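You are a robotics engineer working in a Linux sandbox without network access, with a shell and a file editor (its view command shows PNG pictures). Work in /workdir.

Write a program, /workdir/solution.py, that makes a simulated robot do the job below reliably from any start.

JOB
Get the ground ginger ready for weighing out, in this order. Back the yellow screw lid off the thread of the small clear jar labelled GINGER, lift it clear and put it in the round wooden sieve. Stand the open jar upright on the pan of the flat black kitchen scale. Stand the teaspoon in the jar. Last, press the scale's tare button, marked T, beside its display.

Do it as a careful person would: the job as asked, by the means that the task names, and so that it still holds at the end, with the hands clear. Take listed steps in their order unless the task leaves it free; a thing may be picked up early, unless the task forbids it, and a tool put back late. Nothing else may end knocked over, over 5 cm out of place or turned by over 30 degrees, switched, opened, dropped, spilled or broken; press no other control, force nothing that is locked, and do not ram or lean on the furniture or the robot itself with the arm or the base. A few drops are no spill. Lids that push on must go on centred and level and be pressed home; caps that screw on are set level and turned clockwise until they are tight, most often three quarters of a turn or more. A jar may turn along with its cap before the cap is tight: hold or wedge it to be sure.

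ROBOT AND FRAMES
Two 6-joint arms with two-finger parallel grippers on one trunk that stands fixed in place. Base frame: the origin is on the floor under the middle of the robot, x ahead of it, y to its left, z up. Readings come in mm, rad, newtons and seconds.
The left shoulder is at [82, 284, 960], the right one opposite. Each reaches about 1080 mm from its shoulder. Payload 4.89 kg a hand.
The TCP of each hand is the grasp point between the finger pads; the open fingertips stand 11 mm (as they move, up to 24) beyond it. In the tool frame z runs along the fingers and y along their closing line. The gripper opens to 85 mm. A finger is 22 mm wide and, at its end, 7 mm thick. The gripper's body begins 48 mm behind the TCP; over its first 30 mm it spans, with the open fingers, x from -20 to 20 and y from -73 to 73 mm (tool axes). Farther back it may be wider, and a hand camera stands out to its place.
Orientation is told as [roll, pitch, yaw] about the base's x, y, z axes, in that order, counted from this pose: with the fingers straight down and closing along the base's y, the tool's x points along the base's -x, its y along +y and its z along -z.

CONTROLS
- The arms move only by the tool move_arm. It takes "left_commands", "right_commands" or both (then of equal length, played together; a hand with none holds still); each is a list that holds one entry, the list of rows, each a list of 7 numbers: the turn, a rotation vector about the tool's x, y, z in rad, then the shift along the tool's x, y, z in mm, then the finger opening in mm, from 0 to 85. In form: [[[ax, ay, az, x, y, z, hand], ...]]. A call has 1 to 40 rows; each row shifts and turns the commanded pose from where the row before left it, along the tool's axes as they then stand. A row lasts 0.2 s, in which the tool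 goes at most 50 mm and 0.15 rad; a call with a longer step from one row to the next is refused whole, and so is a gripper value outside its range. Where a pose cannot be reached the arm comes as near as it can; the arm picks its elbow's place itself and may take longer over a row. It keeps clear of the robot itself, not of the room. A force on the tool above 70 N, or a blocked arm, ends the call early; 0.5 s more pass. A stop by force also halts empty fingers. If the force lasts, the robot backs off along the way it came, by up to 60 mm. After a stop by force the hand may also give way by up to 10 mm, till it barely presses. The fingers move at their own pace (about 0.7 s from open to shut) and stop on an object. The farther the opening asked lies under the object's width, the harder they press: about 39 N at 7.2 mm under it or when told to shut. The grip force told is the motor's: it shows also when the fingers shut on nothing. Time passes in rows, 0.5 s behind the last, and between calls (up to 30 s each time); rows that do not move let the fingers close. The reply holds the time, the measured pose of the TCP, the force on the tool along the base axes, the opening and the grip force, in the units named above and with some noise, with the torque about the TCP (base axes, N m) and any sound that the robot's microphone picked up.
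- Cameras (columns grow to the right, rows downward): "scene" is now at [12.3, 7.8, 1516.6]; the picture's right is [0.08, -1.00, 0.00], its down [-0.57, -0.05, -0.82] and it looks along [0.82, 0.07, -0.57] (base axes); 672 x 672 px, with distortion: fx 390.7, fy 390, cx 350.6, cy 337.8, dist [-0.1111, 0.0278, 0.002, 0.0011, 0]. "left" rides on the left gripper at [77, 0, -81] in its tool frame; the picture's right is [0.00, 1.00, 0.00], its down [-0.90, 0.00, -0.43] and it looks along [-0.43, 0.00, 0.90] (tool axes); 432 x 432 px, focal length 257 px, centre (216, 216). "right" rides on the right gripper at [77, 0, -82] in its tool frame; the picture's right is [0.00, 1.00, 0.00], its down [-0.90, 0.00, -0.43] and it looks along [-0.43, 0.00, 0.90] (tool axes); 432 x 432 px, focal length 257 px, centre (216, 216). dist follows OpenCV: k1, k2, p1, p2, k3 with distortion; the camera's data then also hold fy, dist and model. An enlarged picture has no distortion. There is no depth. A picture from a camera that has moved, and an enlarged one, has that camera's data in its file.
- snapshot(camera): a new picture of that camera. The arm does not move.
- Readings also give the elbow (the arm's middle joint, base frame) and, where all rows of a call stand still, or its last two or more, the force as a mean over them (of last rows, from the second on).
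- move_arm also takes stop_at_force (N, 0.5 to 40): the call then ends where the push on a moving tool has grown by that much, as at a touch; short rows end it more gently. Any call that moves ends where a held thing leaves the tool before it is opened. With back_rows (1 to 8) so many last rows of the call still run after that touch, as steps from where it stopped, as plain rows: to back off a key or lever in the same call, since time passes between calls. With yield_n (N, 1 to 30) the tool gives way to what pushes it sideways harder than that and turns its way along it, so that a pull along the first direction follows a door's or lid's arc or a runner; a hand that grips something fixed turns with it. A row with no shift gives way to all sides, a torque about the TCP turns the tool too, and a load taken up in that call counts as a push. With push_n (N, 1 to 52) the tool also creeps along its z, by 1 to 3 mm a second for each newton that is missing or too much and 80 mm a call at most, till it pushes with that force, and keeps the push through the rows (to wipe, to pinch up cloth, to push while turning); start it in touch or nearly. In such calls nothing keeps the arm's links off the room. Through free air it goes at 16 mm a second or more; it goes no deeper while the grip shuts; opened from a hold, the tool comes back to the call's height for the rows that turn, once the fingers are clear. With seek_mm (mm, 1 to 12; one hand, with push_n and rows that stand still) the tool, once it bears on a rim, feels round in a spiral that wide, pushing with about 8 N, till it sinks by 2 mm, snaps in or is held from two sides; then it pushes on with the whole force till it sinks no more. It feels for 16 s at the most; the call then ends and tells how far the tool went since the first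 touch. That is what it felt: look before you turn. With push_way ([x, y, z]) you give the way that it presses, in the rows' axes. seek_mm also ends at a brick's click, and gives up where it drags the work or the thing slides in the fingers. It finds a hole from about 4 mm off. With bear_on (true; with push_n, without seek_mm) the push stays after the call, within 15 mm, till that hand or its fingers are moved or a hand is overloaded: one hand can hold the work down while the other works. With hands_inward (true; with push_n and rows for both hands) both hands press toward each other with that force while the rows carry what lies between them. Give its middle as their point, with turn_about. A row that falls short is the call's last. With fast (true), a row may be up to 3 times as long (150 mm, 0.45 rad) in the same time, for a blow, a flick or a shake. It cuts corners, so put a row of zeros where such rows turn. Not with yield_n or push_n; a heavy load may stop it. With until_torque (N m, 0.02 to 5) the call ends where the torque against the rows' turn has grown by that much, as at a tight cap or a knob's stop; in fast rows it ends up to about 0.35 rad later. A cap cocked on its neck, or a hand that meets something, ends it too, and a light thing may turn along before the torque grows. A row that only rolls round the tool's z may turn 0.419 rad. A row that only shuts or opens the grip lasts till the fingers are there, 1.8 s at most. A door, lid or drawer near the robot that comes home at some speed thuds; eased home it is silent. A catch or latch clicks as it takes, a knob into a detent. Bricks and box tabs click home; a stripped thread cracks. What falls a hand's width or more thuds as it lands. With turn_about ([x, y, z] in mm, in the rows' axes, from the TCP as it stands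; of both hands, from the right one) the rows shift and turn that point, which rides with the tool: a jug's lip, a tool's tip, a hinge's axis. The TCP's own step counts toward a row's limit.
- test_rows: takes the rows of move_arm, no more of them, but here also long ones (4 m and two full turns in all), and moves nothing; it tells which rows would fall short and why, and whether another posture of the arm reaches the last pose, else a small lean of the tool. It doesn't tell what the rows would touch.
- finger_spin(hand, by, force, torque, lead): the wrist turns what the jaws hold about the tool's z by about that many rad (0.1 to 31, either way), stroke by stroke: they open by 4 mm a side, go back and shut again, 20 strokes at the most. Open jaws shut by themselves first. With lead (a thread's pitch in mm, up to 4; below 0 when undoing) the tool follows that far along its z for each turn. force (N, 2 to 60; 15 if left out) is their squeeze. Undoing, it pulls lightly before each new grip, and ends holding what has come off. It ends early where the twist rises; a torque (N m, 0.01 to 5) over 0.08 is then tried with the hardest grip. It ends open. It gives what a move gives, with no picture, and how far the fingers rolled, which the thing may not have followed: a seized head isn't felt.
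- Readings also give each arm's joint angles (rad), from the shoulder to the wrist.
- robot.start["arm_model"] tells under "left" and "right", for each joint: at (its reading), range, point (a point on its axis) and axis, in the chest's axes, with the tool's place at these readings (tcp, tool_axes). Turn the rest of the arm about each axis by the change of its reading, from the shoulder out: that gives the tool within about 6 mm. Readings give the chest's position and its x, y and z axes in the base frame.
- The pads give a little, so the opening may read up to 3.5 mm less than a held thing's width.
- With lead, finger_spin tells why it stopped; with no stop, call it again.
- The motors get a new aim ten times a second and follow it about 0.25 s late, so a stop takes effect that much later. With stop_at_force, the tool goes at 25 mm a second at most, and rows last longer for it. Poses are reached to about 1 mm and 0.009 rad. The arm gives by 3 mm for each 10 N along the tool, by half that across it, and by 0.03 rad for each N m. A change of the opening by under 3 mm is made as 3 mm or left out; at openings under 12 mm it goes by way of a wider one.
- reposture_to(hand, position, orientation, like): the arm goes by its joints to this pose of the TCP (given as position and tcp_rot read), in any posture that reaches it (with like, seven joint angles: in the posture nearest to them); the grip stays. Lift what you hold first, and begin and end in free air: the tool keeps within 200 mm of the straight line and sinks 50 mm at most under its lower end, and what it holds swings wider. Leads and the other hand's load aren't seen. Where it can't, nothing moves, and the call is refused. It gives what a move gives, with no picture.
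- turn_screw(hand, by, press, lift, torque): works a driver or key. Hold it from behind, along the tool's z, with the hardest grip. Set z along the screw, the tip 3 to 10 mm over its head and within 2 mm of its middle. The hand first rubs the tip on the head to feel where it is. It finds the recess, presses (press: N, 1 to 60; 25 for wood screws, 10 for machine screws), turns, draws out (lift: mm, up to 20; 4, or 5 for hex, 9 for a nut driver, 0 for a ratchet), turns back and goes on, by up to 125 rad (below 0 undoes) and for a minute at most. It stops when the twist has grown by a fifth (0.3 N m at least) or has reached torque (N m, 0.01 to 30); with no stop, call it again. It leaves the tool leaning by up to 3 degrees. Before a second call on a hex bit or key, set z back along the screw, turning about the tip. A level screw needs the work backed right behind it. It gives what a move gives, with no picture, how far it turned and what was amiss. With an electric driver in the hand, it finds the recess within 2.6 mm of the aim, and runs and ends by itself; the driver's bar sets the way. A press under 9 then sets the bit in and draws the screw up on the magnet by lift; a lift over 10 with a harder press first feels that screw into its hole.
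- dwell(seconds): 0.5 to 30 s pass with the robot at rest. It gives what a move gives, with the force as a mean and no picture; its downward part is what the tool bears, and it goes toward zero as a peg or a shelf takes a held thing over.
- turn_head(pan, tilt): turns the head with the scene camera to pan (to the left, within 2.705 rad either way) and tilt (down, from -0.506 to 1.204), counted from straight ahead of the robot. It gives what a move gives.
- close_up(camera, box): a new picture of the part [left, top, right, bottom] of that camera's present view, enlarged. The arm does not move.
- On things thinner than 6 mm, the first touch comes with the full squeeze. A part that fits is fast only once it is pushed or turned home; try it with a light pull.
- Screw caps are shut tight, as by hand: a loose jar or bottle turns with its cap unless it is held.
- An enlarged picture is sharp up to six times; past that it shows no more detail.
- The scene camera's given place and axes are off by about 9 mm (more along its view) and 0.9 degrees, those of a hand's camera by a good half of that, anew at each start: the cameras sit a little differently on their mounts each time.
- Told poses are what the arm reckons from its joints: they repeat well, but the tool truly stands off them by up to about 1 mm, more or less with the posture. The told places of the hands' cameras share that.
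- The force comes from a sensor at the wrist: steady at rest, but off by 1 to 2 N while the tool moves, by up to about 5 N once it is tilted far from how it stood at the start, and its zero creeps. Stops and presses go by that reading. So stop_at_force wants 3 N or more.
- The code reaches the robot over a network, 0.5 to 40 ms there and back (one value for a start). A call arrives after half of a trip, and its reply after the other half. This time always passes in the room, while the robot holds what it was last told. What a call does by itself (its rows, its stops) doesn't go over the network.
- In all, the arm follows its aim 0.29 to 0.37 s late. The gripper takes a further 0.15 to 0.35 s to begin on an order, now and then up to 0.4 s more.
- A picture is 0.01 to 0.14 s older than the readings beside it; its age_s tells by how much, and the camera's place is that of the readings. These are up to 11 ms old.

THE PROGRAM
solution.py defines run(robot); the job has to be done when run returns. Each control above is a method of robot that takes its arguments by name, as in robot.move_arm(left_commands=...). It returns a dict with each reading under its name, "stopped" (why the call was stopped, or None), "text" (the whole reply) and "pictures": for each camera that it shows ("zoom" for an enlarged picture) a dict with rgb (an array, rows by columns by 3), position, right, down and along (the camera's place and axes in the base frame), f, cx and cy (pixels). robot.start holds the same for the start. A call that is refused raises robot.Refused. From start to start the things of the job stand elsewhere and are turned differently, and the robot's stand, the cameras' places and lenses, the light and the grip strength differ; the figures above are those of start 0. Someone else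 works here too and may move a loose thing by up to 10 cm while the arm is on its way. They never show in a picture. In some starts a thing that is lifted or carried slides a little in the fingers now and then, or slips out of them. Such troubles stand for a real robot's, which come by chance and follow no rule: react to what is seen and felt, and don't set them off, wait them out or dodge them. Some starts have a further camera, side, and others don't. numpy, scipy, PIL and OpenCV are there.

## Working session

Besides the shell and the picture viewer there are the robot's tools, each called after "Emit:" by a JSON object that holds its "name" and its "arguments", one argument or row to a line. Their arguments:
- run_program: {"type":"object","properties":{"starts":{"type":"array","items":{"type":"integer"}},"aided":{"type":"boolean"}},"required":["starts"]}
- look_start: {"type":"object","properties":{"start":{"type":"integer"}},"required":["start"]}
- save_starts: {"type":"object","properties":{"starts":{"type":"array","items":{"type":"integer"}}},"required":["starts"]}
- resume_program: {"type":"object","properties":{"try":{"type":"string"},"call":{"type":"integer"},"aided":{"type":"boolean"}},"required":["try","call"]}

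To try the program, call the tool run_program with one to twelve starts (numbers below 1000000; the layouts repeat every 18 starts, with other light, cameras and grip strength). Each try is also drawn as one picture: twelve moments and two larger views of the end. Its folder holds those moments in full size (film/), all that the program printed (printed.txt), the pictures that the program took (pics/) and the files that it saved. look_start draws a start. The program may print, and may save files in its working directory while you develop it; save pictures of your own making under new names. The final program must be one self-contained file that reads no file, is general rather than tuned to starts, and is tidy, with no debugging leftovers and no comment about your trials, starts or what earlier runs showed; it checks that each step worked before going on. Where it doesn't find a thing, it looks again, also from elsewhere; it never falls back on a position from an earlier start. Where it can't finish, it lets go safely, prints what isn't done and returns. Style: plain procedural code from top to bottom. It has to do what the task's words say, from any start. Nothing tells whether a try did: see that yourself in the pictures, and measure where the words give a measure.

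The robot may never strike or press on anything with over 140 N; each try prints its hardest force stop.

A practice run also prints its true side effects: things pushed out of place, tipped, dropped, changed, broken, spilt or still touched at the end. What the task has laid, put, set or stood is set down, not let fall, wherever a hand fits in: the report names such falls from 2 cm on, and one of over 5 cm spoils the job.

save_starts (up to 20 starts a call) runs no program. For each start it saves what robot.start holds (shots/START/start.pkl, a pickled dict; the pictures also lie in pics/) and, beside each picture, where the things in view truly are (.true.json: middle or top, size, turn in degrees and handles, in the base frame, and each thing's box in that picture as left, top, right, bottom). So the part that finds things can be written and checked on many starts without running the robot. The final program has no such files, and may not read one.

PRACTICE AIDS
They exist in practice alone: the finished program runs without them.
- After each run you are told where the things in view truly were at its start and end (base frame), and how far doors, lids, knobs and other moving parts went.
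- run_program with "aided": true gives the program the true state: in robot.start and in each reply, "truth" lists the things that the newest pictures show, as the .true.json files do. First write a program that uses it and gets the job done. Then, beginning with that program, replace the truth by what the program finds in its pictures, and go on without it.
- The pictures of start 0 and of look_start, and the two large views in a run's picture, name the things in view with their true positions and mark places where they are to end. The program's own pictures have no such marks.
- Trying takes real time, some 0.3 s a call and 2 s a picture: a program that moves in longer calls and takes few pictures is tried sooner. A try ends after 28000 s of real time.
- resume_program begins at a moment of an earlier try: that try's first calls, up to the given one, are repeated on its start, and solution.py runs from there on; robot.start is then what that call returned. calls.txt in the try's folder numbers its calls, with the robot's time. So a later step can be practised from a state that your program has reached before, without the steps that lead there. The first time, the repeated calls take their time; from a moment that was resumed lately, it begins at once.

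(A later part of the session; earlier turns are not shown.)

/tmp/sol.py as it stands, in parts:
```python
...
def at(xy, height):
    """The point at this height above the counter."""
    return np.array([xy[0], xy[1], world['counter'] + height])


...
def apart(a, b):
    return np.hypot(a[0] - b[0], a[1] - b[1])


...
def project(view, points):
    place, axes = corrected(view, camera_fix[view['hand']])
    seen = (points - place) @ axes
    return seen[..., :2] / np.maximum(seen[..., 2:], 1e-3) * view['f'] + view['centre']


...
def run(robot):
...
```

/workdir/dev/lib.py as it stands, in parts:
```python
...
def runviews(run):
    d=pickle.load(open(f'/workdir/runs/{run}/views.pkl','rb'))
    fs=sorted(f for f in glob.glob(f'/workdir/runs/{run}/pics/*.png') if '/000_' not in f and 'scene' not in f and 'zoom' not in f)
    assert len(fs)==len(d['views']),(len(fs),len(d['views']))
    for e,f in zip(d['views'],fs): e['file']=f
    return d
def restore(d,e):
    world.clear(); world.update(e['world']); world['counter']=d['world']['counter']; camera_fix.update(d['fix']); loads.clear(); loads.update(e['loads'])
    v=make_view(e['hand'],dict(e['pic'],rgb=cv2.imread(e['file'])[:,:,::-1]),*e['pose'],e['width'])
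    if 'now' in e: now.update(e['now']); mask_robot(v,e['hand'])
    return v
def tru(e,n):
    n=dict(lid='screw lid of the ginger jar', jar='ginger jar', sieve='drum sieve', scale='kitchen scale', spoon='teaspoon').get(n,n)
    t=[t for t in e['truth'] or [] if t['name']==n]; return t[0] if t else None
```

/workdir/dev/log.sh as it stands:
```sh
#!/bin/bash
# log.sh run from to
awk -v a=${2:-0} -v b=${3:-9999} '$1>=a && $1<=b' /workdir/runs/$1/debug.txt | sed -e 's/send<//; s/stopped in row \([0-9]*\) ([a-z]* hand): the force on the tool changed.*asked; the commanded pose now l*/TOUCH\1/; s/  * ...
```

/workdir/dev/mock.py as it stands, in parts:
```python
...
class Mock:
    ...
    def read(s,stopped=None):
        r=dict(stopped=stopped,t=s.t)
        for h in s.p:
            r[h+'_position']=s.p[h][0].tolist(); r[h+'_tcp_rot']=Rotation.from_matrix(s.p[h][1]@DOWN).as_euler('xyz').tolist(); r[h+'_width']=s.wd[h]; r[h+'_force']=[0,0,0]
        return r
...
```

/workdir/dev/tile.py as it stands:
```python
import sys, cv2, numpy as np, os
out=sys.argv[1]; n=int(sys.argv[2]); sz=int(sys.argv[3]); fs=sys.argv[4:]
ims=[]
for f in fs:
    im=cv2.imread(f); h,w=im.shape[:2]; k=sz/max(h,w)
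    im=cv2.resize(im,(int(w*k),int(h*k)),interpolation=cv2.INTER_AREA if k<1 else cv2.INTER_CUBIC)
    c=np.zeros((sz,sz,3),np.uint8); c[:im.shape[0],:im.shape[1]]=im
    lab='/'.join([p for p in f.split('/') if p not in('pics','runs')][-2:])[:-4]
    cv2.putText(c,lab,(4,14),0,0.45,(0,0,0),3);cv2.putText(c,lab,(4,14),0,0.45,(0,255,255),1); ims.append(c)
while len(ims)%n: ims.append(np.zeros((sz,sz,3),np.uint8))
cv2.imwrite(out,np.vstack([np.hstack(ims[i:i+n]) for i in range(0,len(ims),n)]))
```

Emit:
{"name": "run_program", "arguments": {
  "starts": [43,44,46,47,48,49,50,51,52,53,54,55],
  "aided": true
}}

```text
start 43: the program ran to its end; ended at 288 s after 165 calls; force stops 0; side effects: none; picture: runs/018_start43/film.png
truly, at the start (base frame, mm): ginger jar middle [819.0, 314.0, 950.0], turned 15.0 degrees; screw lid of the ginger jar middle [819.0, 314.0, 996.0], turned 15.0 degrees; drum sieve middle [980.0, 330.0, 931.0], turned 0.0 degrees; kitchen scale pan top [818.0, -50.0, 918.0], turned -90.0 degrees; teaspoon middle [858.0, 101.0, 907.0], turned 175.0 degrees; phone stand middle [-1492.0, 1845.0, 895.0], turned -151.0 degrees; kitchen scale tare button middle [714.0, -105.0, 919.0], slid to -0.0 (shut 0.0, open 2.0); sponge middle [700.0, 330.0, 916.0]
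truly, at the end (base frame, mm): ginger jar middle [818.0, -50.0, 968.0], turned -1.0 degrees; screw lid of the ginger jar middle [979.0, 333.0, 923.0], turned -137.0 degrees; drum sieve middle [980.0, 330.0, 931.0], turned 0.0 degrees; kitchen scale pan top [818.0, -50.0, 918.0], turned -90.0 degrees; teaspoon middle [828.0, -56.0, 989.0], turned 142.0 degrees; phone stand middle [-1492.0, 1845.0, 895.0], turned -151.0 degrees; kitchen scale tare button middle [714.0, -105.0, 919.0], slid to -0.0 (shut 0.0, open 2.0); sponge middle [700.0, 330.0, 916.0]; mug middle [730.0, -330.0, 947.0], turned -160.0 degrees; batch card middle [700.0, 520.0, 901.0], turned -88.0 degrees; rubber stamp middle [870.0, 470.0, 939.0], turned -80.0 degrees
truly, parts that move: kitchen scale tare button slides from 0 (shut) to 2 (open) mm: -0 at the start, -0 to 1.6 on the way, -0 at the end; desk fan vanes turns from 0 (shut) to 180 (open) degrees: 0 at the start, 0 to 0 on the way, 0 at the end; desk fan speed dial turns from 0 (shut) to 120 (open) degrees: 0 at the start, 0 to 0 on the way, 0 at the end; top drawer slides from 0 (shut) to 455 (open) mm: 0 at the start, 0 to 0 on the way, 0 at the end; left cupboard door turns from 0 (shut) to 108 (open) degrees: 0 at the start, 0 to 0 on the way, 0 at the end
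Done: find the things.
Done: unscrew the lid.
Done: put the lid in the sieve.
Done: stand the jar on the scale.
Done: stand the spoon in the jar.
Done: press the tare button.

start 44: the program ran to its end; ended at 221 s after 130 calls; force stops 0; side effects: none; picture: runs/018_start44/film.png
truly, at the start (base frame, mm): ginger jar middle [850.0, 324.0, 950.0], turned 172.0 degrees; screw lid of the ginger jar middle [850.0, 324.0, 996.0], turned 172.0 degrees; drum sieve middle [1026.0, 302.0, 931.0], turned 5.0 degrees; kitchen scale pan top [768.0, -100.0, 918.0], turned -90.0 degrees; teaspoon middle [768.0, 91.0, 907.0], turned -86.0 degrees; kitchen scale tare button middle [664.0, -155.0, 919.0], slid to -0.0 (shut 0.0, open 2.0); sponge middle [650.0, 280.0, 916.0]; batch card middle [650.0, 470.0, 901.0], turned -88.0 degrees
truly, at the end (base frame, mm): ginger jar middle [768.0, -101.0, 968.0], turned 132.0 degrees; screw lid of the ginger jar middle [1027.0, 303.0, 923.0], turned 41.0 degrees; drum sieve middle [1026.0, 302.0, 931.0], turned 5.0 degrees; kitchen scale pan top [768.0, -100.0, 918.0], turned -90.0 degrees; teaspoon middle [782.0, -104.0, 992.0], turned 162.0 degrees; kitchen scale tare button middle [664.0, -155.0, 919.0], slid to -0.0 (shut 0.0, open 2.0); sponge middle [650.0, 280.0, 916.0]; mug middle [680.0, -380.0, 947.0], turned -160.0 degrees; batch card middle [650.0, 470.0, 901.0], turned -88.0 degrees; rubber stamp middle [820.0, 420.0, 939.0], turned -80.0 degrees; ink pad middle [634.0, 660.0, 906.0], turned 0.0 degrees; kitchen scale middle [750.0, -100.0, 909.0], turned -90.0 degrees; desk fan vanes middle [915.0, 613.0, 1165.0], turned to 0.0 degrees (shut 0.0, open 180.0); lid of the ink pad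 middle [706.0, 660.0, 905.0], turned to 180.0 degrees (shut 0.0, open 180.0)
truly, parts that move: kitchen scale tare button slides from 0 (shut) to 2 (open) mm: -0 at the start, -0 to 1.7 on the way, -0 at the end; desk fan vanes turns from 0 (shut) to 180 (open) degrees: 0 at the start, 0 to 0 on the way, 0 at the end; desk fan speed dial turns from 0 (shut) to 120 (open) degrees: 0 at the start, 0 to 0 on the way, 0 at the end; top drawer slides from 0 (shut) to 455 (open) mm: 0 at the start, 0 to 0 on the way, 0 at the end; second drawer slides from 0 (shut) to 455 (open) mm: 0 at the start, 0 to 0 on the way, 0 at the end; lid of the ink pad turns from 0 (shut) to 180 (open) degrees: 180 at the start, 180 to 180 on the way, 180 at the end
Done: find the things.
Done: unscrew the lid.
Done: put the lid in the sieve.
Done: stand the jar on the scale.
Done: stand the spoon in the jar.
Done: press the tare button.

start 46: the program ran to its end; ended at 224 s after 131 calls; force stops 0; side effects: none; picture: runs/018_start46/film.png
truly, at the start (base frame, mm): ginger jar middle [838.0, 72.0, 950.0], turned -69.0 degrees; screw lid of the ginger jar middle [838.0, 72.0, 996.0], turned -69.0 degrees; drum sieve middle [930.0, 230.0, 931.0], turned 0.0 degrees; kitchen scale pan top [768.0, -150.0, 918.0], turned -90.0 degrees; teaspoon middle [672.0, 78.0, 907.0], turned 139.0 degrees; phone stand middle [-1437.0, 1667.0, 895.0], turned 57.0 degrees; kitchen scale tare button middle [664.0, -205.0, 919.0], slid to -0.0 (shut 0.0, open 2.0)
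truly, at the end (base frame, mm): ginger jar middle [769.0, -151.0, 968.0], turned -87.0 degrees; screw lid of the ginger jar middle [931.0, 230.0, 923.0], turned 178.0 degrees; drum sieve middle [930.0, 230.0, 931.0], turned 0.0 degrees; kitchen scale pan top [768.0, -150.0, 918.0], turned -90.0 degrees; teaspoon middle [781.0, -148.0, 988.0], turned -174.0 degrees; phone stand middle [-1437.0, 1667.0, 895.0], turned 57.0 degrees; kitchen scale tare button middle [664.0, -205.0, 919.0], slid to -0.0 (shut 0.0, open 2.0); batch card middle [650.0, 420.0, 901.0], turned -88.0 degrees; sponge middle [650.0, 230.0, 916.0]; mug middle [680.0, -430.0, 947.0], turned -160.0 degrees; rubber stamp middle [820.0, 370.0, 939.0], turned -80.0 degrees; ink pad middle [634.0, 610.0, 906.0], turned 0.0 degrees; kitchen scale middle [750.0, -150.0, 909.0], turned -90.0 degrees; lid of the ink pad middle [706.0, 610.0, 905.0], turned to 180.0 degrees (shut 0.0, open 180.0); desk fan vanes middle [915.0, 563.0, 1165.0], turned to 0.0 degrees (shut 0.0, open 180.0)
truly, parts that move: kitchen scale tare button slides from 0 (shut) to 2 (open) mm: -0 at the start, -0 to 1.6 on the way, -0 at the end; desk fan vanes turns from 0 (shut) to 180 (open) degrees: 0 at the start, 0 to 0 on the way, 0 at the end; lid of the ink pad turns from 0 (shut) to 180 (open) degrees: 180 at the start, 180 to 180 on the way, 180 at the end; desk fan speed dial turns from 0 (shut) to 120 (open) degrees: 0 at the start, 0 to 0 on the way, 0 at the end
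Done: find the things.
Done: unscrew the lid.
Done: put the lid in the sieve.
Done: stand the jar on the scale.
Done: stand the spoon in the jar.
Done: press the tare button.

start 47: the program ran to its end; ended at 210 s after 114 calls; force stops 0; side effects: none; picture: runs/018_start47/film.png
truly, at the start (base frame, mm): ginger jar middle [681.0, 94.0, 950.0], turned -156.0 degrees; screw lid of the ginger jar middle [681.0, 94.0, 996.0], turned -156.0 degrees; drum sieve middle [980.0, 230.0, 931.0], turned 0.0 degrees; kitchen scale pan top [818.0, -150.0, 918.0], turned -90.0 degrees; teaspoon middle [803.0, -2.0, 907.0], turned -2.0 degrees; phone stand middle [-1371.0, 1587.0, 895.0], turned -106.0 degrees; kitchen scale tare button middle [714.0, -205.0, 919.0], slid to -0.0 (shut 0.0, open 2.0); sponge middle [700.0, 230.0, 916.0]; batch card middle [700.0, 420.0, 901.0], turned -88.0 degrees
truly, at the end (base frame, mm): ginger jar middle [822.0, -150.0, 968.0], turned -177.0 degrees; screw lid of the ginger jar middle [982.0, 230.0, 923.0], turned 92.0 degrees; drum sieve middle [980.0, 230.0, 931.0], turned 0.0 degrees; kitchen scale pan top [818.0, -150.0, 918.0], turned -90.0 degrees; teaspoon middle [833.0, -157.0, 990.0], turned 144.0 degrees; phone stand middle [-1371.0, 1587.0, 895.0], turned -106.0 degrees; kitchen scale tare button middle [714.0, -205.0, 919.0], slid to -0.0 (shut 0.0, open 2.0); batch card middle [700.0, 420.0, 901.0], turned -88.0 degrees; sponge middle [700.0, 230.0, 916.0]; mug middle [730.0, -430.0, 947.0], turned -160.0 degrees; ink pad middle [684.0, 610.0, 906.0], turned 0.0 degrees; rubber stamp middle [870.0, 370.0, 939.0], turned -80.0 degrees; lid of the ink pad middle [756.0, 610.0, 905.0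], turned to 180.0 degrees (shut 0.0, open 180.0); kitchen scale middle [800.0, -150.0, 909.0], turned -90.0 degrees; desk fan vanes middle [965.0, 563.0, 1165.0], turned to 0.0 degrees (shut 0.0, open 180.0)
truly, parts that move: kitchen scale tare button slides from 0 (shut) to 2 (open) mm: -0 at the start, -0 to 1.7 on the way, -0 at the end; desk fan vanes turns from 0 (shut) to 180 (open) degrees: 0 at the start, 0 to 0 on the way, 0 at the end; desk fan speed dial turns from 0 (shut) to 120 (open) degrees: 0 at the start, 0 to 0 on the way, 0 at the end; lid of the ink pad turns from 0 (shut) to 180 (open) degrees: 180 at the start, 180 to 180 on the way, 180 at the end; top drawer slides from 0 (shut) to 455 (open) mm: 0 at the start, 0 to 0 on the way, 0 at the end
Done: find the things.
Done: unscrew the lid.
Done: put the lid in the sieve.
Done: stand the jar on the scale.
Done: stand the spoon in the jar.
Done: press the tare button.

start 48: the program ran to its end; ended at 236 s after 132 calls; force stops 0; side effects: none; picture: runs/018_start48/film.png
truly, at the start (base frame, mm): ginger jar middle [870.0, 86.0, 950.0], turned 180.0 degrees; screw lid of the ginger jar middle [870.0, 86.0, 996.0], turned 180.0 degrees; drum sieve middle [1030.0, 278.0, 931.0], turned 169.0 degrees; kitchen scale pan top [818.0, -100.0, 918.0], turned -90.0 degrees; teaspoon middle [721.0, 163.0, 907.0], turned 16.0 degrees; kitchen scale tare button middle [714.0, -155.0, 919.0], slid to -0.0 (shut 0.0, open 2.0); sponge middle [700.0, 280.0, 916.0]; batch card middle [700.0, 470.0, 901.0], turned -88.0 degrees
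truly, at the end (base frame, mm): ginger jar middle [816.0, -101.0, 968.0], turned 168.0 degrees; screw lid of the ginger jar middle [1029.0, 278.0, 923.0], turned 30.0 degrees; drum sieve middle [1030.0, 278.0, 931.0], turned 169.0 degrees; kitchen scale pan top [818.0, -100.0, 918.0], turned -90.0 degrees; teaspoon middle [824.0, -110.0, 989.0], turned 138.0 degrees; kitchen scale tare button middle [714.0, -155.0, 919.0], slid to -0.0 (shut 0.0, open 2.0); sponge middle [700.0, 280.0, 916.0]; batch card middle [700.0, 470.0, 901.0], turned -88.0 degrees; mug middle [730.0, -380.0, 947.0], turned -160.0 degrees; rubber stamp middle [870.0, 420.0, 939.0], turned -80.0 degrees; ink pad middle [684.0, 660.0, 906.0], turned 0.0 degrees; kitchen scale middle [800.0, -100.0, 909.0], turned -90.0 degrees
truly, parts that move: kitchen scale tare button slides from 0 (shut) to 2 (open) mm: -0 at the start, -0 to 1.7 on the way, -0 at the end; desk fan vanes turns from 0 (shut) to 180 (open) degrees: 0 at the start, 0 to 0 on the way, 0 at the end; top drawer slides from 0 (shut) to 455 (open) mm: 0 at the start, 0 to 0 on the way, 0 at the end; desk fan speed dial turns from 0 (shut) to 120 (open) degrees: 0 at the start, 0 to 0 on the way, 0 at the end; lid of the ink pad turns from 0 (shut) to 180 (open) degrees: 180 at the start, 180 to 180 on the way, 180 at the end; second drawer slides from 0 (shut) to 455 (open) mm: 0 at the start, 0 to 0 on the way, 0 at the end; left cupboard door turns from 0 (shut) to 108 (open) degrees: 0 at the start, 0 to 0 on the way, 0 at the end
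Done: find the things.
Done: unscrew the lid.
Done: put the lid in the sieve.
Done: stand the jar on the scale.
Done: stand the spoon in the jar.
Done: press the tare button.

start 49: the program ran to its end; ended at 197 s after 114 calls; force stops 0; side effects: none; picture: runs/018_start49/film.png
truly, at the start (base frame, mm): ginger jar middle [780.0, 99.0, 950.0], turned 134.0 degrees; screw lid of the ginger jar middle [780.0, 99.0, 996.0], turned 134.0 degrees; drum sieve middle [956.0, 356.0, 931.0], turned 1.0 degrees; kitchen scale pan top [768.0, -50.0, 918.0], turned -90.0 degrees; teaspoon middle [751.0, 301.0, 907.0], turned -67.0 degrees; phone stand middle [-1458.0, 1720.0, 895.0], turned 138.0 degrees; kitchen scale tare button middle [664.0, -105.0, 919.0], slid to -0.0 (shut 0.0, open 2.0)
truly, at the end (base frame, mm): ginger jar middle [768.0, -50.0, 968.0], turned 125.0 degrees; screw lid of the ginger jar middle [956.0, 357.0, 923.0], turned 33.0 degrees; drum sieve middle [956.0, 356.0, 931.0], turned 1.0 degrees; kitchen scale pan top [768.0, -50.0, 918.0], turned -90.0 degrees; teaspoon middle [765.0, -64.0, 991.0], turned 85.0 degrees; phone stand middle [-1458.0, 1720.0, 895.0], turned 138.0 degrees; kitchen scale tare button middle [664.0, -105.0, 919.0], slid to -0.0 (shut 0.0, open 2.0); sponge middle [650.0, 330.0, 916.0]; mug middle [680.0, -330.0, 947.0], turned -160.0 degrees; batch card middle [650.0, 520.0, 901.0], turned -88.0 degrees; rubber stamp middle [820.0, 470.0, 939.0], turned -80.0 degrees; kitchen scale middle [750.0, -50.0, 909.0], turned -90.0 degrees; ink pad middle [634.0, 710.0, 906.0], turned 0.0 degrees
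truly, parts that move: kitchen scale tare button slides from 0 (shut) to 2 (open) mm: -0 at the start, -0 to 1.6 on the way, -0 at the end; kettle lid turns from 0 (shut) to 82 (open) degrees: -0 at the start, -0 to -0 on the way, -0 at the end; desk fan vanes turns from 0 (shut) to 180 (open) degrees: 0 at the start, 0 to 0 on the way, 0 at the end; desk fan speed dial turns from 0 (shut) to 120 (open) degrees: 0 at the start, 0 to 0 on the way, 0 at the end; lid of the ink pad turns from 0 (shut) to 180 (open) degrees: 180 at the start, 180 to 180 on the way, 180 at the end; second drawer slides from 0 (shut) to 455 (open) mm: 0 at the start, 0 to 0 on the way, 0 at the end
Done: find the things.
Done: unscrew the lid.
Done: put the lid in the sieve.
Done: stand the jar on the scale.
Done: stand the spoon in the jar.
Done: press the tare button.

start 50: the program ran to its end; ended at 203 s after 113 calls; force stops 0; side effects: none; picture: runs/018_start50/film.png
truly, at the start (base frame, mm): ginger jar middle [761.0, 161.0, 950.0], turned -40.0 degrees; screw lid of the ginger jar middle [761.0, 161.0, 996.0], turned -40.0 degrees; drum sieve middle [1013.0, 230.0, 931.0], turned 11.0 degrees; kitchen scale pan top [768.0, -150.0, 918.0], turned -90.0 degrees; teaspoon middle [648.0, 11.0, 907.0], turned -135.0 degrees; phone stand middle [-1446.0, 1490.0, 895.0], turned 96.0 degrees; kitchen scale tare button middle [664.0, -205.0, 919.0], slid to -0.0 (shut 0.0, open 2.0); sponge middle [650.0, 230.0, 916.0]
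truly, at the end (base frame, mm): ginger jar middle [768.0, -151.0, 968.0], turned -51.0 degrees; screw lid of the ginger jar middle [1013.0, 230.0, 923.0], turned -151.0 degrees; drum sieve middle [1013.0, 230.0, 931.0], turned 11.0 degrees; kitchen scale pan top [768.0, -150.0, 918.0], turned -90.0 degrees; teaspoon middle [781.0, -158.0, 994.0], turned 149.0 degrees; phone stand middle [-1446.0, 1490.0, 895.0], turned 96.0 degrees; kitchen scale tare button middle [664.0, -205.0, 919.0], slid to -0.0 (shut 0.0, open 2.0); batch card middle [650.0, 420.0, 901.0], turned -88.0 degrees; sponge middle [650.0, 230.0, 916.0]; mug middle [680.0, -430.0, 947.0], turned -160.0 degrees; rubber stamp middle [820.0, 370.0, 939.0], turned -80.0 degrees; ink pad middle [634.0, 610.0, 906.0], turned 0.0 degrees; kitchen scale middle [750.0, -150.0, 909.0], turned -90.0 degrees; lid of the ink pad middle [706.0, 610.0, 905.0], turned to 180.0 degrees (shut 0.0, open 180.0); desk fan vanes middle [915.0, 563.0, 1165.0], turned to 0.0 degrees (shut 0.0, open 180.0)
truly, parts that move: kitchen scale tare button slides from 0 (shut) to 2 (open) mm: -0 at the start, -0 to 1.6 on the way, -0 at the end; desk fan vanes turns from 0 (shut) to 180 (open) degrees: 0 at the start, 0 to 0 on the way, 0 at the end; lid of the ink pad turns from 0 (shut) to 180 (open) degrees: 180 at the start, 180 to 180 on the way, 180 at the end; desk fan speed dial turns from 0 (shut) to 120 (open) degrees: 0 at the start, 0 to 0 on the way, 0 at the end; left cupboard door turns from 0 (shut) to 108 (open) degrees: 0 at the start, 0 to 0 on the way, 0 at the end
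Done: find the things.
Done: unscrew the lid.
Done: put the lid in the sieve.
Done: stand the jar on the scale.
Done: stand the spoon in the jar.
Done: press the tare button.

start 51: the program ran to its end; ended at 214 s after 130 calls; force stops 0; side effects: none; picture: runs/018_start51/film.png
truly, at the start (base frame, mm): ginger jar middle [776.0, 303.0, 950.0], turned -64.0 degrees; screw lid of the ginger jar middle [776.0, 303.0, 996.0], turned -64.0 degrees; drum sieve middle [930.0, 330.0, 931.0], turned 0.0 degrees; kitchen scale pan top [768.0, -50.0, 918.0], turned -90.0 degrees; teaspoon middle [594.0, 129.0, 907.0], turned 110.0 degrees; phone stand middle [-1302.0, 1819.0, 895.0], turned 31.0 degrees; kitchen scale tare button middle [664.0, -105.0, 919.0], slid to -0.0 (shut 0.0, open 2.0)
truly, at the end (base frame, mm): ginger jar middle [770.0, -51.0, 968.0], turned -81.0 degrees; screw lid of the ginger jar middle [931.0, 331.0, 923.0], turned -175.0 degrees; drum sieve middle [930.0, 330.0, 931.0], turned 0.0 degrees; kitchen scale pan top [768.0, -50.0, 918.0], turned -90.0 degrees; teaspoon middle [782.0, -54.0, 990.0], turned 154.0 degrees; phone stand middle [-1302.0, 1819.0, 895.0], turned 31.0 degrees; kitchen scale tare button middle [664.0, -105.0, 919.0], slid to -0.0 (shut 0.0, open 2.0); sponge middle [650.0, 330.0, 916.0]; mug middle [680.0, -330.0, 947.0], turned -160.0 degrees; batch card middle [650.0, 520.0, 901.0], turned -88.0 degrees; rubber stamp middle [820.0, 470.0, 939.0], turned -80.0 degrees; kitchen scale middle [750.0, -50.0, 909.0], turned -90.0 degrees; ink pad middle [634.0, 710.0, 906.0], turned 0.0 degrees
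truly, parts that move: kitchen scale tare button slides from 0 (shut) to 2 (open) mm: -0 at the start, -0 to 1.6 on the way, -0 at the end; kettle lid turns from 0 (shut) to 82 (open) degrees: -0 at the start, -0 to -0 on the way, -0 at the end; desk fan vanes turns from 0 (shut) to 180 (open) degrees: 0 at the start, 0 to 0 on the way, 0 at the end; desk fan speed dial turns from 0 (shut) to 120 (open) degrees: 0 at the start, 0 to 0 on the way, 0 at the end; second drawer slides from 0 (shut) to 455 (open) mm: 0 at the start, 0 to 0 on the way, 0 at the end; left cupboard door turns from 0 (shut) to 108 (open) degrees: 0 at the start, 0 to 0 on the way, 0 at the end
Done: find the things.
Done: unscrew the lid.
Done: put the lid in the sieve.
Done: stand the jar on the scale.
Done: stand the spoon in the jar.
Done: press the tare button.

start 52: the program ran to its end; ended at 213 s after 114 calls; force stops 0; side effects: none; picture: runs/018_start52/film.png
truly, at the start (base frame, mm): ginger jar middle [762.0, 198.0, 950.0], turned 167.0 degrees; screw lid of the ginger jar middle [762.0, 198.0, 996.0], turned 167.0 degrees; drum sieve middle [930.0, 230.0, 931.0], turned 0.0 degrees; kitchen scale pan top [768.0, -150.0, 918.0], turned -90.0 degrees; teaspoon middle [839.0, 80.0, 907.0], turned 24.0 degrees; kitchen scale tare button middle [664.0, -205.0, 919.0], slid to -0.0 (shut 0.0, open 2.0); sponge middle [650.0, 230.0, 916.0]
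truly, at the end (base frame, mm): ginger jar middle [767.0, -151.0, 968.0], turned 128.0 degrees; screw lid of the ginger jar middle [929.0, 230.0, 923.0], turned 34.0 degrees; drum sieve middle [930.0, 230.0, 931.0], turned 0.0 degrees; kitchen scale pan top [768.0, -150.0, 918.0], turned -90.0 degrees; teaspoon middle [774.0, -161.0, 989.0], turned 139.0 degrees; kitchen scale tare button middle [664.0, -205.0, 919.0], slid to -0.0 (shut 0.0, open 2.0); batch card middle [650.0, 420.0, 901.0], turned -88.0 degrees; sponge middle [650.0, 230.0, 916.0]; mug middle [680.0, -430.0, 947.0], turned -160.0 degrees; rubber stamp middle [820.0, 370.0, 939.0], turned -80.0 degrees; ink pad middle [634.0, 610.0, 906.0], turned 0.0 degrees; kitchen scale middle [750.0, -150.0, 909.0], turned -90.0 degrees; desk fan vanes middle [915.0, 563.0, 1165.0], turned to 0.0 degrees (shut 0.0, open 180.0); lid of the ink pad middle [706.0, 610.0, 905.0], turned to 180.0 degrees (shut 0.0, open 180.0)
truly, parts that move: kitchen scale tare button slides from 0 (shut) to 2 (open) mm: -0 at the start, -0 to 1.6 on the way, -0 at the end; desk fan vanes turns from 0 (shut) to 180 (open) degrees: 0 at the start, 0 to 0 on the way, 0 at the end; lid of the ink pad turns from 0 (shut) to 180 (open) degrees: 180 at the start, 180 to 180 on the way, 180 at the end; desk fan speed dial turns from 0 (shut) to 120 (open) degrees: 0 at the start, 0 to 0 on the way, 0 at the end; top drawer slides from 0 (shut) to 455 (open) mm: 0 at the start, 0 to 0 on the way, 0 at the end; second drawer slides from 0 (shut) to 455 (open) mm: 0 at the start, 0 to 0 on the way, 0 at the end
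Done: find the things.
Done: unscrew the lid.
Done: put the lid in the sieve.
Done: stand the jar on the scale.
Done: stand the spoon in the jar.
Done: press the tare button.

start 53: the program ran to its end; ended at 206 s after 115 calls; force stops 0; side effects: none; picture: runs/018_start53/film.png
truly, at the start (base frame, mm): ginger jar middle [816.0, 138.0, 950.0], turned 168.0 degrees; screw lid of the ginger jar middle [816.0, 138.0, 996.0], turned 168.0 degrees; drum sieve middle [930.0, 280.0, 931.0], turned 0.0 degrees; kitchen scale pan top [768.0, -100.0, 918.0], turned -90.0 degrees; teaspoon middle [699.0, 124.0, 907.0], turned 122.0 degrees; kitchen scale tare button middle [664.0, -155.0, 919.0], slid to -0.0 (shut 0.0, open 2.0)
truly, at the end (base frame, mm): ginger jar middle [768.0, -99.0, 968.0], turned 155.0 degrees; screw lid of the ginger jar middle [929.0, 280.0, 923.0], turned 61.0 degrees; drum sieve middle [930.0, 280.0, 931.0], turned 0.0 degrees; kitchen scale pan top [768.0, -100.0, 918.0], turned -90.0 degrees; teaspoon middle [776.0, -105.0, 987.0], turned 140.0 degrees; kitchen scale tare button middle [664.0, -155.0, 919.0], slid to -0.0 (shut 0.0, open 2.0); sponge middle [650.0, 280.0, 916.0]; mug middle [680.0, -380.0, 947.0], turned -160.0 degrees; batch card middle [650.0, 470.0, 901.0], turned -88.0 degrees; rubber stamp middle [820.0, 420.0, 939.0], turned -80.0 degrees; ink pad middle [634.0, 660.0, 906.0], turned 0.0 degrees; kitchen scale middle [750.0, -100.0, 909.0], turned -90.0 degrees; desk fan vanes middle [915.0, 613.0, 1165.0], turned to 0.0 degrees (shut 0.0, open 180.0); lid of the ink pad middle [706.0, 660.0, 905.0], turned to 180.0 degrees (shut 0.0, open 180.0)
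truly, parts that move: kitchen scale tare button slides from 0 (shut) to 2 (open) mm: -0 at the start, -0 to 1.6 on the way, -0 at the end; desk fan vanes turns from 0 (shut) to 180 (open) degrees: 0 at the start, 0 to 0 on the way, 0 at the end; desk fan speed dial turns from 0 (shut) to 120 (open) degrees: 0 at the start, 0 to 0 on the way, 0 at the end; lid of the ink pad turns from 0 (shut) to 180 (open) degrees: 180 at the start, 180 to 180 on the way, 180 at the end; top drawer slides from 0 (shut) to 455 (open) mm: 0 at the start, 0 to 0 on the way, 0 at the end; second drawer slides from 0 (shut) to 455 (open) mm: 0 at the start, 0 to 0 on the way, 0 at the end
Done: find the things.
Done: unscrew the lid.
Done: put the lid in the sieve.
Done: stand the jar on the scale.
Done: stand the spoon in the jar.
Done: press the tare button.

start 54: the program ran to its end; ended at 212 s after 115 calls; force stops 0; side effects: none; picture: runs/018_start54/film.png
truly, at the start (base frame, mm): ginger jar middle [836.0, 183.0, 950.0], turned 94.0 degrees; screw lid of the ginger jar middle [836.0, 183.0, 996.0], turned 94.0 degrees; drum sieve middle [1017.0, 248.0, 931.0], turned 97.0 degrees; kitchen scale pan top [818.0, -150.0, 918.0], turned -90.0 degrees; teaspoon middle [659.0, 26.0, 907.0], turned 148.0 degrees; phone stand middle [-1370.0, 1642.0, 895.0], turned 58.0 degrees; kitchen scale tare button middle [714.0, -205.0, 919.0], slid to -0.0 (shut 0.0, open 2.0)
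truly, at the end (base frame, mm): ginger jar middle [819.0, -151.0, 968.0], turned 76.0 degrees; screw lid of the ginger jar middle [1017.0, 249.0, 923.0], turned -15.0 degrees; drum sieve middle [1017.0, 248.0, 931.0], turned 97.0 degrees; kitchen scale pan top [818.0, -150.0, 918.0], turned -90.0 degrees; teaspoon middle [827.0, -166.0, 996.0], turned 115.0 degrees; phone stand middle [-1370.0, 1642.0, 895.0], turned 58.0 degrees; kitchen scale tare button middle [714.0, -205.0, 919.0], slid to -0.0 (shut 0.0, open 2.0); batch card middle [700.0, 420.0, 901.0], turned -88.0 degrees; sponge middle [700.0, 230.0, 916.0]; mug middle [730.0, -430.0, 947.0], turned -160.0 degrees; ink pad middle [684.0, 610.0, 906.0], turned 0.0 degrees; rubber stamp middle [870.0, 370.0, 939.0], turned -80.0 degrees; lid of the ink pad middle [756.0, 610.0, 905.0], turned to 180.0 degrees (shut 0.0, open 180.0); kitchen scale middle [800.0, -150.0, 909.0], turned -90.0 degrees; desk fan vanes middle [965.0, 563.0, 1165.0], turned to 0.0 degrees (shut 0.0, open 180.0)
truly, parts that move: kitchen scale tare button slides from 0 (shut) to 2 (open) mm: -0 at the start, -0 to 1.6 on the way, -0 at the end; desk fan vanes turns from 0 (shut) to 180 (open) degrees: 0 at the start, 0 to 0 on the way, 0 at the end; desk fan speed dial turns from 0 (shut) to 120 (open) degrees: 0 at the start, 0 to 0 on the way, 0 at the end; lid of the ink pad turns from 0 (shut) to 180 (open) degrees: 180 at the start, 180 to 180 on the way, 180 at the end; top drawer slides from 0 (shut) to 455 (open) mm: 0 at the start, 0 to 0 on the way, 0 at the end; left cupboard door turns from 0 (shut) to 108 (open) degrees: 0 at the start, 0 to 0 on the way, 0 at the end
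Done: find the things.
Done: unscrew the lid.
Done: put the lid in the sieve.
Done: stand the jar on the scale.
Done: stand the spoon in the jar.
Done: press the tare button.

start 55: the program ran to its end; ended at 198 s after 115 calls; force stops 0; side effects: none; picture: runs/018_start55/film.png
truly, at the start (base frame, mm): ginger jar middle [800.0, 111.0, 950.0], turned -102.0 degrees; screw lid of the ginger jar middle [800.0, 111.0, 996.0], turned -102.0 degrees; drum sieve middle [894.0, 320.0, 931.0], turned 6.0 degrees; kitchen scale pan top [768.0, -50.0, 918.0], turned -90.0 degrees; teaspoon middle [671.0, 130.0, 907.0], turned -116.0 degrees; phone stand middle [-1422.0, 1569.0, 895.0], turned -147.0 degrees; kitchen scale tare button middle [664.0, -105.0, 919.0], slid to -0.0 (shut 0.0, open 2.0); mug middle [680.0, -330.0, 947.0], turned -160.0 degrees; kitchen scale middle [750.0, -50.0, 909.0], turned -90.0 degrees; sponge middle [650.0, 330.0, 916.0]
truly, at the end (base frame, mm): ginger jar middle [769.0, -50.0, 968.0], turned -110.0 degrees; screw lid of the ginger jar middle [896.0, 323.0, 923.0], turned 154.0 degrees; drum sieve middle [894.0, 320.0, 931.0], turned 6.0 degrees; kitchen scale pan top [768.0, -50.0, 918.0], turned -90.0 degrees; teaspoon middle [782.0, -54.0, 991.0], turned 150.0 degrees; phone stand middle [-1422.0, 1569.0, 895.0], turned -147.0 degrees; kitchen scale tare button middle [664.0, -105.0, 919.0], slid to -0.0 (shut 0.0, open 2.0); sponge middle [650.0, 330.0, 916.0]; mug middle [680.0, -330.0, 947.0], turned -160.0 degrees; batch card middle [650.0, 520.0, 901.0], turned -88.0 degrees; rubber stamp middle [820.0, 470.0, 939.0], turned -80.0 degrees; kitchen scale middle [750.0, -50.0, 909.0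], turned -90.0 degrees; ink pad middle [634.0, 710.0, 906.0], turned 0.0 degrees
truly, parts that move: kitchen scale tare button slides from 0 (shut) to 2 (open) mm: -0 at the start, -0 to 1.6 on the way, -0 at the end; kettle lid turns from 0 (shut) to 82 (open) degrees: -0 at the start, -0 to -0 on the way, -0 at the end; desk fan vanes turns from 0 (shut) to 180 (open) degrees: 0 at the start, 0 to 0 on the way, 0 at the end
Done: find the things.
Done: unscrew the lid.
Done: put the lid in the sieve.
Done: stand the jar on the scale.
Done: stand the spoon in the jar.
Done: press the tare button.
```

```bash
cd /workdir; python dev/brief.py 018
```

```text
018_start43 0 L0.99 L0.99 98:tight-spoon_grips-inf 101:err-spoon 5.4 107:err-spoon 5.2 116:moved-spoon 129:no-spoon[0.45, 0.24] L1.00 132:moved-spoon L0.98 (injar[0.39, 0.37]) L0.26 W28.5 | lid 0.74 sieve 0.57 scale 0.59 spoon 0.74 jar 0.93
018_start44 0 L0.99 L0.95 L0.99 (injar[0.44, 0.24]) L0.34 W27.5 | lid 0.72 sieve 0.72 scale 0.59 spoon 0.75 jar 0.92
018_start46 0 L0.99 L0.99 L0.97 (injar[0.36, 0.33]) L0.15 W28.0 | lid 0.58 sieve 0.61 scale 0.62 spoon 0.75 jar 0.99
018_start47 0 L0.98 L0.96 L0.99 (injar[0.4, 0.27]) L0.16 W28.0 | lid 0.77 sieve 0.67 scale 0.68 spoon 0.78 jar 0.57
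018_start48 0 L0.99 L0.98 L0.99 (injar[0.39, 0.33]) L0.21 W28.0 | lid 0.64 sieve 0.59 scale 0.72 spoon 0.76 jar 0.95
018_start49 0 L0.97 L0.97 L0.99 (injar[0.35, 0.3]) L0.26 W28.5 | lid 0.69 sieve 0.61 scale 0.5 spoon 0.83 jar 0.95
018_start50 0 L0.99 L0.98 L0.99 (injar[0.46, 0.26]) L0.08 W28.0 | lid 0.75 sieve 0.73 scale 0.6 spoon 0.78 jar 0.97
018_start51 0 L0.98 L0.93 L0.98 (injar[0.41, 0.36]) L0.33 W28.0 | lid 0.73 sieve 0.62 scale 0.57 spoon 0.84 jar 1.0
018_start52 0 L0.97 L0.89 L0.99 (injar[0.44, 0.32]) L0.23 W28.0 | lid 0.74 sieve 0.61 scale 0.7 spoon 0.64 jar 0.94
018_start53 0 L0.98 L0.97 L0.99 (injar[0.39, 0.34]) L0.28 W27.5 | lid 0.68 sieve 0.56 scale 0.56 spoon 0.71 jar 0.91
018_start54 0 L0.98 L0.94 84:err-spoon 5.5 86:err-spoon 6.5 88:err-spoon 5.7 90:err-spoon 5.2 L0.99 (injar[0.53, 0.1]) L0.07 W28.5 | lid 0.68 sieve 0.68 scale 0.66 spoon 0.69 jar 0.55
018_start55 0 L0.96 L0.95 L0.98 (injar[0.39, 0.36]) L0.25 W28.0 | lid 0.75 sieve 0.59 scale 0.56 spoon 0.81 jar 0.99
```

```bash
cd /workdir; dev/log.sh 018_start43 108 152 | grep -v "choose free" | cut -c1-130; python - <<'E'
import sys; sys.path.insert(0,'dev')
exec(open('dev/lib.py').read())
d=runviews('018_start43')
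fs=[e['file'] for e in d['views'] if 122<=e['n']<=160 and not (e['where'].startswith('close_in') and e['n']>133)]
import subprocess; subprocess.run(['python','dev/tile.py','dev/t.png','5','330']+fs[:10])
E
```

```text
108 187.2 L move<pick_up_spoon [857.6 101.2 923.6] F [-0.2 -0.1 1.2] w 29.6 TOUCH9i
109 189.9 L grip<pick_up_spoon [857.5 101.1 924.5] F [0.6 -0.1 1.7] w 6.4 
110 191.4 L move<pick_up_spoon [857.4 100.9 963.6] F [0.1 -0.2 -0.2] w 6.4 
111 192.9 L move<travel [667. 163.1 953.1] F [0.2 -0.2 0.5] w 6.4 
112 195.8 L move<set_down [667.1 162.2 929.9] F [0.5 -0.5 1.7] w 6.4 TOUCH8i
113 198.2 L grip<let_go [667.2 162.2 929.9] F [0.2 0. 0.7] w 30.0 
114 199.7 L move<let_go [667. 162.6 1019.9] F [0.3 -0.3 0.3] w 30.0 
115 201.4 L move<travel [675.1 97.1 1007.4] F [-0.7 -0.5 0.8] w 30.0 
116 202.9 find spoon left [667.4 161.2 95. ] 0.88 0.80 true [667.0, 162.0, 907.0] tilt 5 err 0.9
117 202.9 L move<close_in [673.8 113.5 980. ] F [-0.8 -0.4 0.8] w 30.0 
118 205.3 find spoon left [667.4 162. 95.2] 0.88 0.80 true [667.0, 162.0, 907.0] tilt 5 err 0.4
119 205.3 L move<close_in [671.3 124.7 957.8] F [-0.5 -0.7 0.9] w 30.0 
120 207.4 find spoon left [666.9 162.1 95.8] 0.90 0.84 true [667.0, 162.0, 907.0] tilt 5 err 0.1
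121 207.4 L move<close_in [670.3 134.3 937.1] F [-0.7 -0.7 0.9] w 30.0 
122 209.5 find spoon left [667.2 160.5 96.2] 0.89 0.81 true [667.0, 162.0, 907.0] tilt 5 err 1.5
123 209.5 L move<pick_up_spoon [670.4 136.9 926.1] F [-1.2 -0.8 1.6] w 30.0 TOUCH9i
124 212.3 L grip<pick_up_spoon [670.4 136.7 926.7] F [-0.9 -0.9 3.8] w 7.6 
125 213.8 L move<pick_up_spoon [670. 136.8 966.1] F [-0.7 -1. 0.4] w 7.6 
126 215.3 L move<travel [670.2 136.9 1049.9] F [-0.6 -0.5 -0.1] w 0.0 stopped in row 3 (left hand): the held thing left the tool; 
127 216.7 L grip<stand_spoon_in_jar [670.2 136.9 1049.9] F [-0.7 -0.5 -0.1] w 85.2 
128 218.6 L move<travel [787.9 -57.8 1133.4] F [0. -0.5 1.8] w 85.2 
129 222.4 find spoon left None 0.45 0.24 true [664.0, 146.0, 907.0] tilt 5
130 222.4 likeness 1.00
131 222.4 L move<travel [641.2 122.9 1133.8] F [0.1 -1.2 1.7] w 85.2 
132 226.6 find spoon left [665.1 146.8 95.1] 0.90 0.85 true [664.0, 146.0, 907.0] tilt 5 err 1.4
133 226.6 L grip<pick_up_spoon [641.2 122.8 1133.8] F [0.4 -1.2 1.6] w 30.4 
134 228.7 L move<travel [670.6 85.6 1007.4] F [-0.7 -0.5 0.8] w 30.4 
135 231.4 find spoon left [664.8 145.6 95.2] 0.91 0.86 true [664.0, 146.0, 907.0] tilt 5 err 0.9
136 231.4 L move<close_in [668.7 97.5 980.1] F [-0.5 -0.9 0.6] w 30.4 
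137 233.8 find spoon left [664.6 146.3 95.1] 0.92 0.88 true [664.0, 146.0, 907.0] tilt 5 err 0.6
138 233.8 L move<close_in [668.5 108.7 958.1] F [-0.7 -0.9 0.6] w 30.4 
139 235.9 find spoon left [664.2 147.7 95.5] 0.93 0.90 true [664.0, 146.0, 907.0] tilt 5 err 1.7
140 235.9 L move<close_in [666.4 119.8 937. ] F [-0.9 -0.7 0.8] w 30.4 
141 238.0 find spoon left [664.9 145.3 93.9] 0.87 0.79 true [664.0, 146.0, 907.0] tilt 5 err 1.1
142 238.0 L move<pick_up_spoon [667.7 121.3 926.2] F [-0.2 -0.7 1.5] w 30.4 TOUCH9i
143 240.8 L grip<pick_up_spoon [667.7 120.9 926.8] F [-0.4 -1.2 2.7] w 7.6 
144 242.3 L move<pick_up_spoon [667.5 121.3 966.4] F [-0.9 -0.7 0.2] w 7.6 
145 243.8 L move<travel [666.9 122.2 1049.8] F [-0.5 -1. 0.1] w 7.6 
146 245.2 L move<travel [802. -38.4 1150.6] F [-0.1 0. 2. ] w 7.6 
148 248.8 likeness 0.98
149 248.8 L move<lower_spoon_into_jar [804.4 -37.1 1034.5] F [0.2 0.2 2.8] w 7.2 
150 254.2 L grip<let_go [804.4 -37.1 1034.4] F [0. 0. 3.2] w 24.0 
151 255.5 L move<let_go [726.7 10.5 1076.4] F [0.3 -0.3 2.4] w 24.0 
152 257.2 L grip<stand_spoon_in_jar [726.7 10.5 1076.5] F [0.4 -0.3 2.5] w 85.2 
```

View /workdir/dev/t.png

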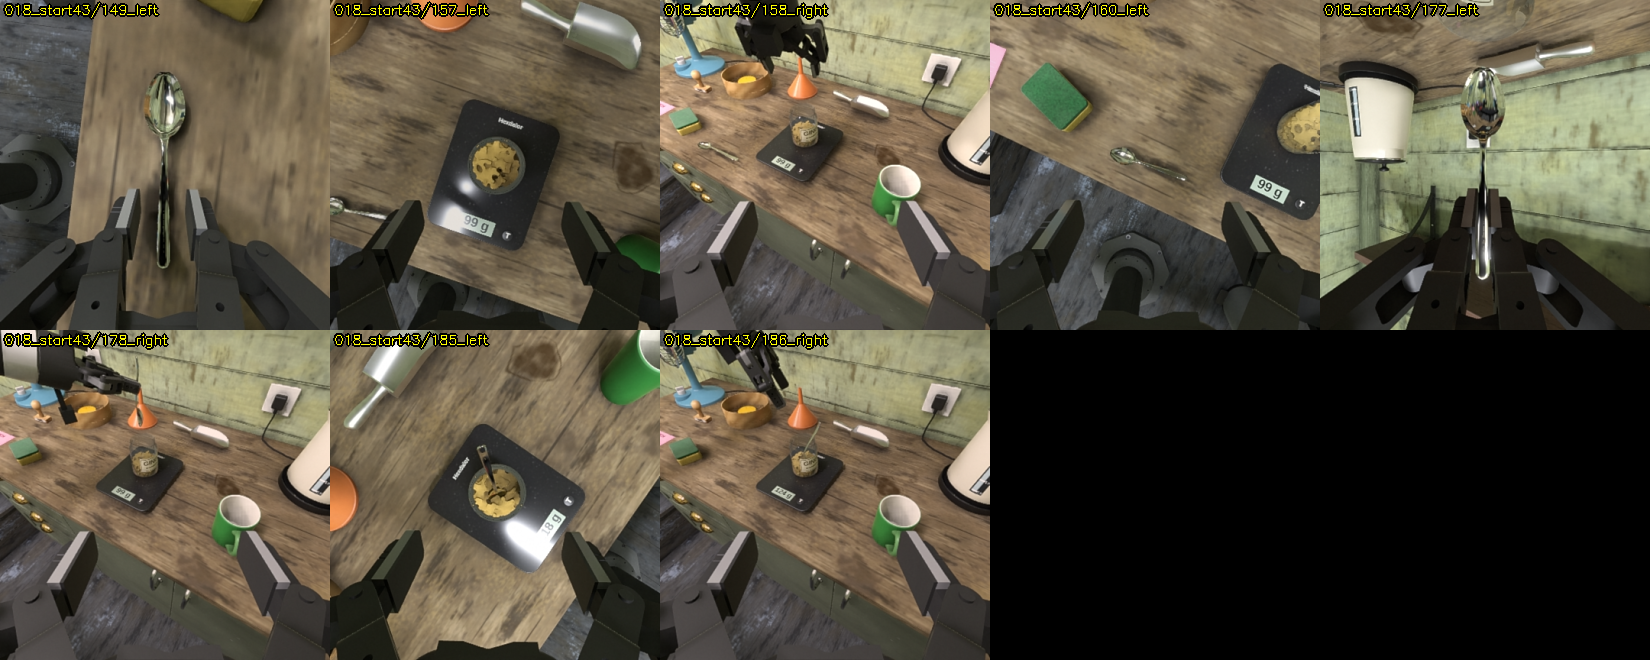

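```bash
cd /workdir; cat > dev/t15.py <<'E'
import sys; sys.path.insert(0,'dev')
exec(open('dev/lib.py').read())
A=[];B=[];out=[]
for f in sorted(glob.glob('runs/01[78]_*/views.pkl')):
    run=f.split('/')[1]; d=runviews(run); V=d['views']
    e=[e for e in V if e['where'].startswith('lower_spoon') and e['hand']=='left'][-1]; t=tru(e,'spoon')
    err=(np.array(t['centre'])-e['pose'][0])@e['pose'][1]-e['loads']['left'][5,:3]
    R=[e for e in V if e['hand']=='right' and 'spoon' in e['where']]
    t2=tru(R[-1],'spoon'); j=tru(R[-1],'jar')['centre']
    out.append(f"{run[9:]}: {err} {t['tilt']} end {t2['tilt']} r{apart(t2['centre'],j):.0f} z{t2['centre'][2]-918:.0f}")
    vs=[restore(d,e) for e in (R[0],R[-2],R[-1])]
    c=project(vs[0],at(j,130)).astype(int)
    L=[np.log(cv2.GaussianBlur(v['rgb'].astype(np.float32),(0,0),.8)+5) for v in vs]
    for X,k in ((A,1),(B,2)):
        df=L[k]-L[0]; df-=np.median(df.reshape(-1,3),axis=0); df=np.clip(np.abs(df).max(axis=2)*600,0,255).astype(np.uint8)
        X.append(cv2.resize(cv2.getRectSubPix(df,(100,170),(float(c[0]),float(c[1])-25)),None,fx=1.5,fy=1.5))
print('; '.join(out))
cv2.imwrite('dev/t.png',np.vstack([np.hstack(A[:11]),np.hstack(B[:11]),np.hstack(A[11:22]),np.hstack(B[11:22])]))
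E
python dev/t15.py
```

```text
19: [ 1.3 -1.1  1.6] 91 end 74 r14 z74; 36: [3.8 0.2 2.8] 90 end 73 r15 z77; 37: [-2.2 -0.4 -0.2] 91 end 69 r15 z76; 38: [2.  0.2 0.1] 90 end 71 r16 z76; 39: [-0.7  0.1 -0.2] 90 end 68 r16 z77; 40: [-3.1 -0.1  0.8] 90 end 68 r15 z75; 41: [-1.8  0.1 -0.1] 90 end 68 r15 z75; 42: [-1.6 -0.1  2. ] 91 end 68 r14 z77; 45: [-0.1 -1.1 -0.8] 90 end 68 r13 z73; 8: [-4.2 -0.9 -0.5] 91 end 70 r16 z77; 43: [ 0.8 -0.5  0.8] 90 end 66 r14 z77; 44: [1.7 0.7 3. ] 91 end 70 r18 z80; 46: [2.2 0.1 1.1] 93 end 75 r14 z74; 47: [-2.9  0.4  0.1] 90 end 69 r15 z76; 48: [ 0.4 -0.1 -0.5] 90 end 67 r14 z74; 49: [ 0.5  4.1 -1.3] 100 end 113 r15 z76; 50: [2.4 0.6 3. ] 90 end 67 r16 z80; 51: [ 1.6 -0.   2. ] 90 end 69 r16 z78; 52: [-2.4 -0.1  0.3] 90 end 68 r14 z74; 53: [-2.3 -0.3  0.1] 90 end 67 r12 z74; 54: [ 1.5 -2.2  5.9] 90 end 71 r18 z79; 55: [-5.7 -0.3  0.5] 93 end 69 r15 z76
```

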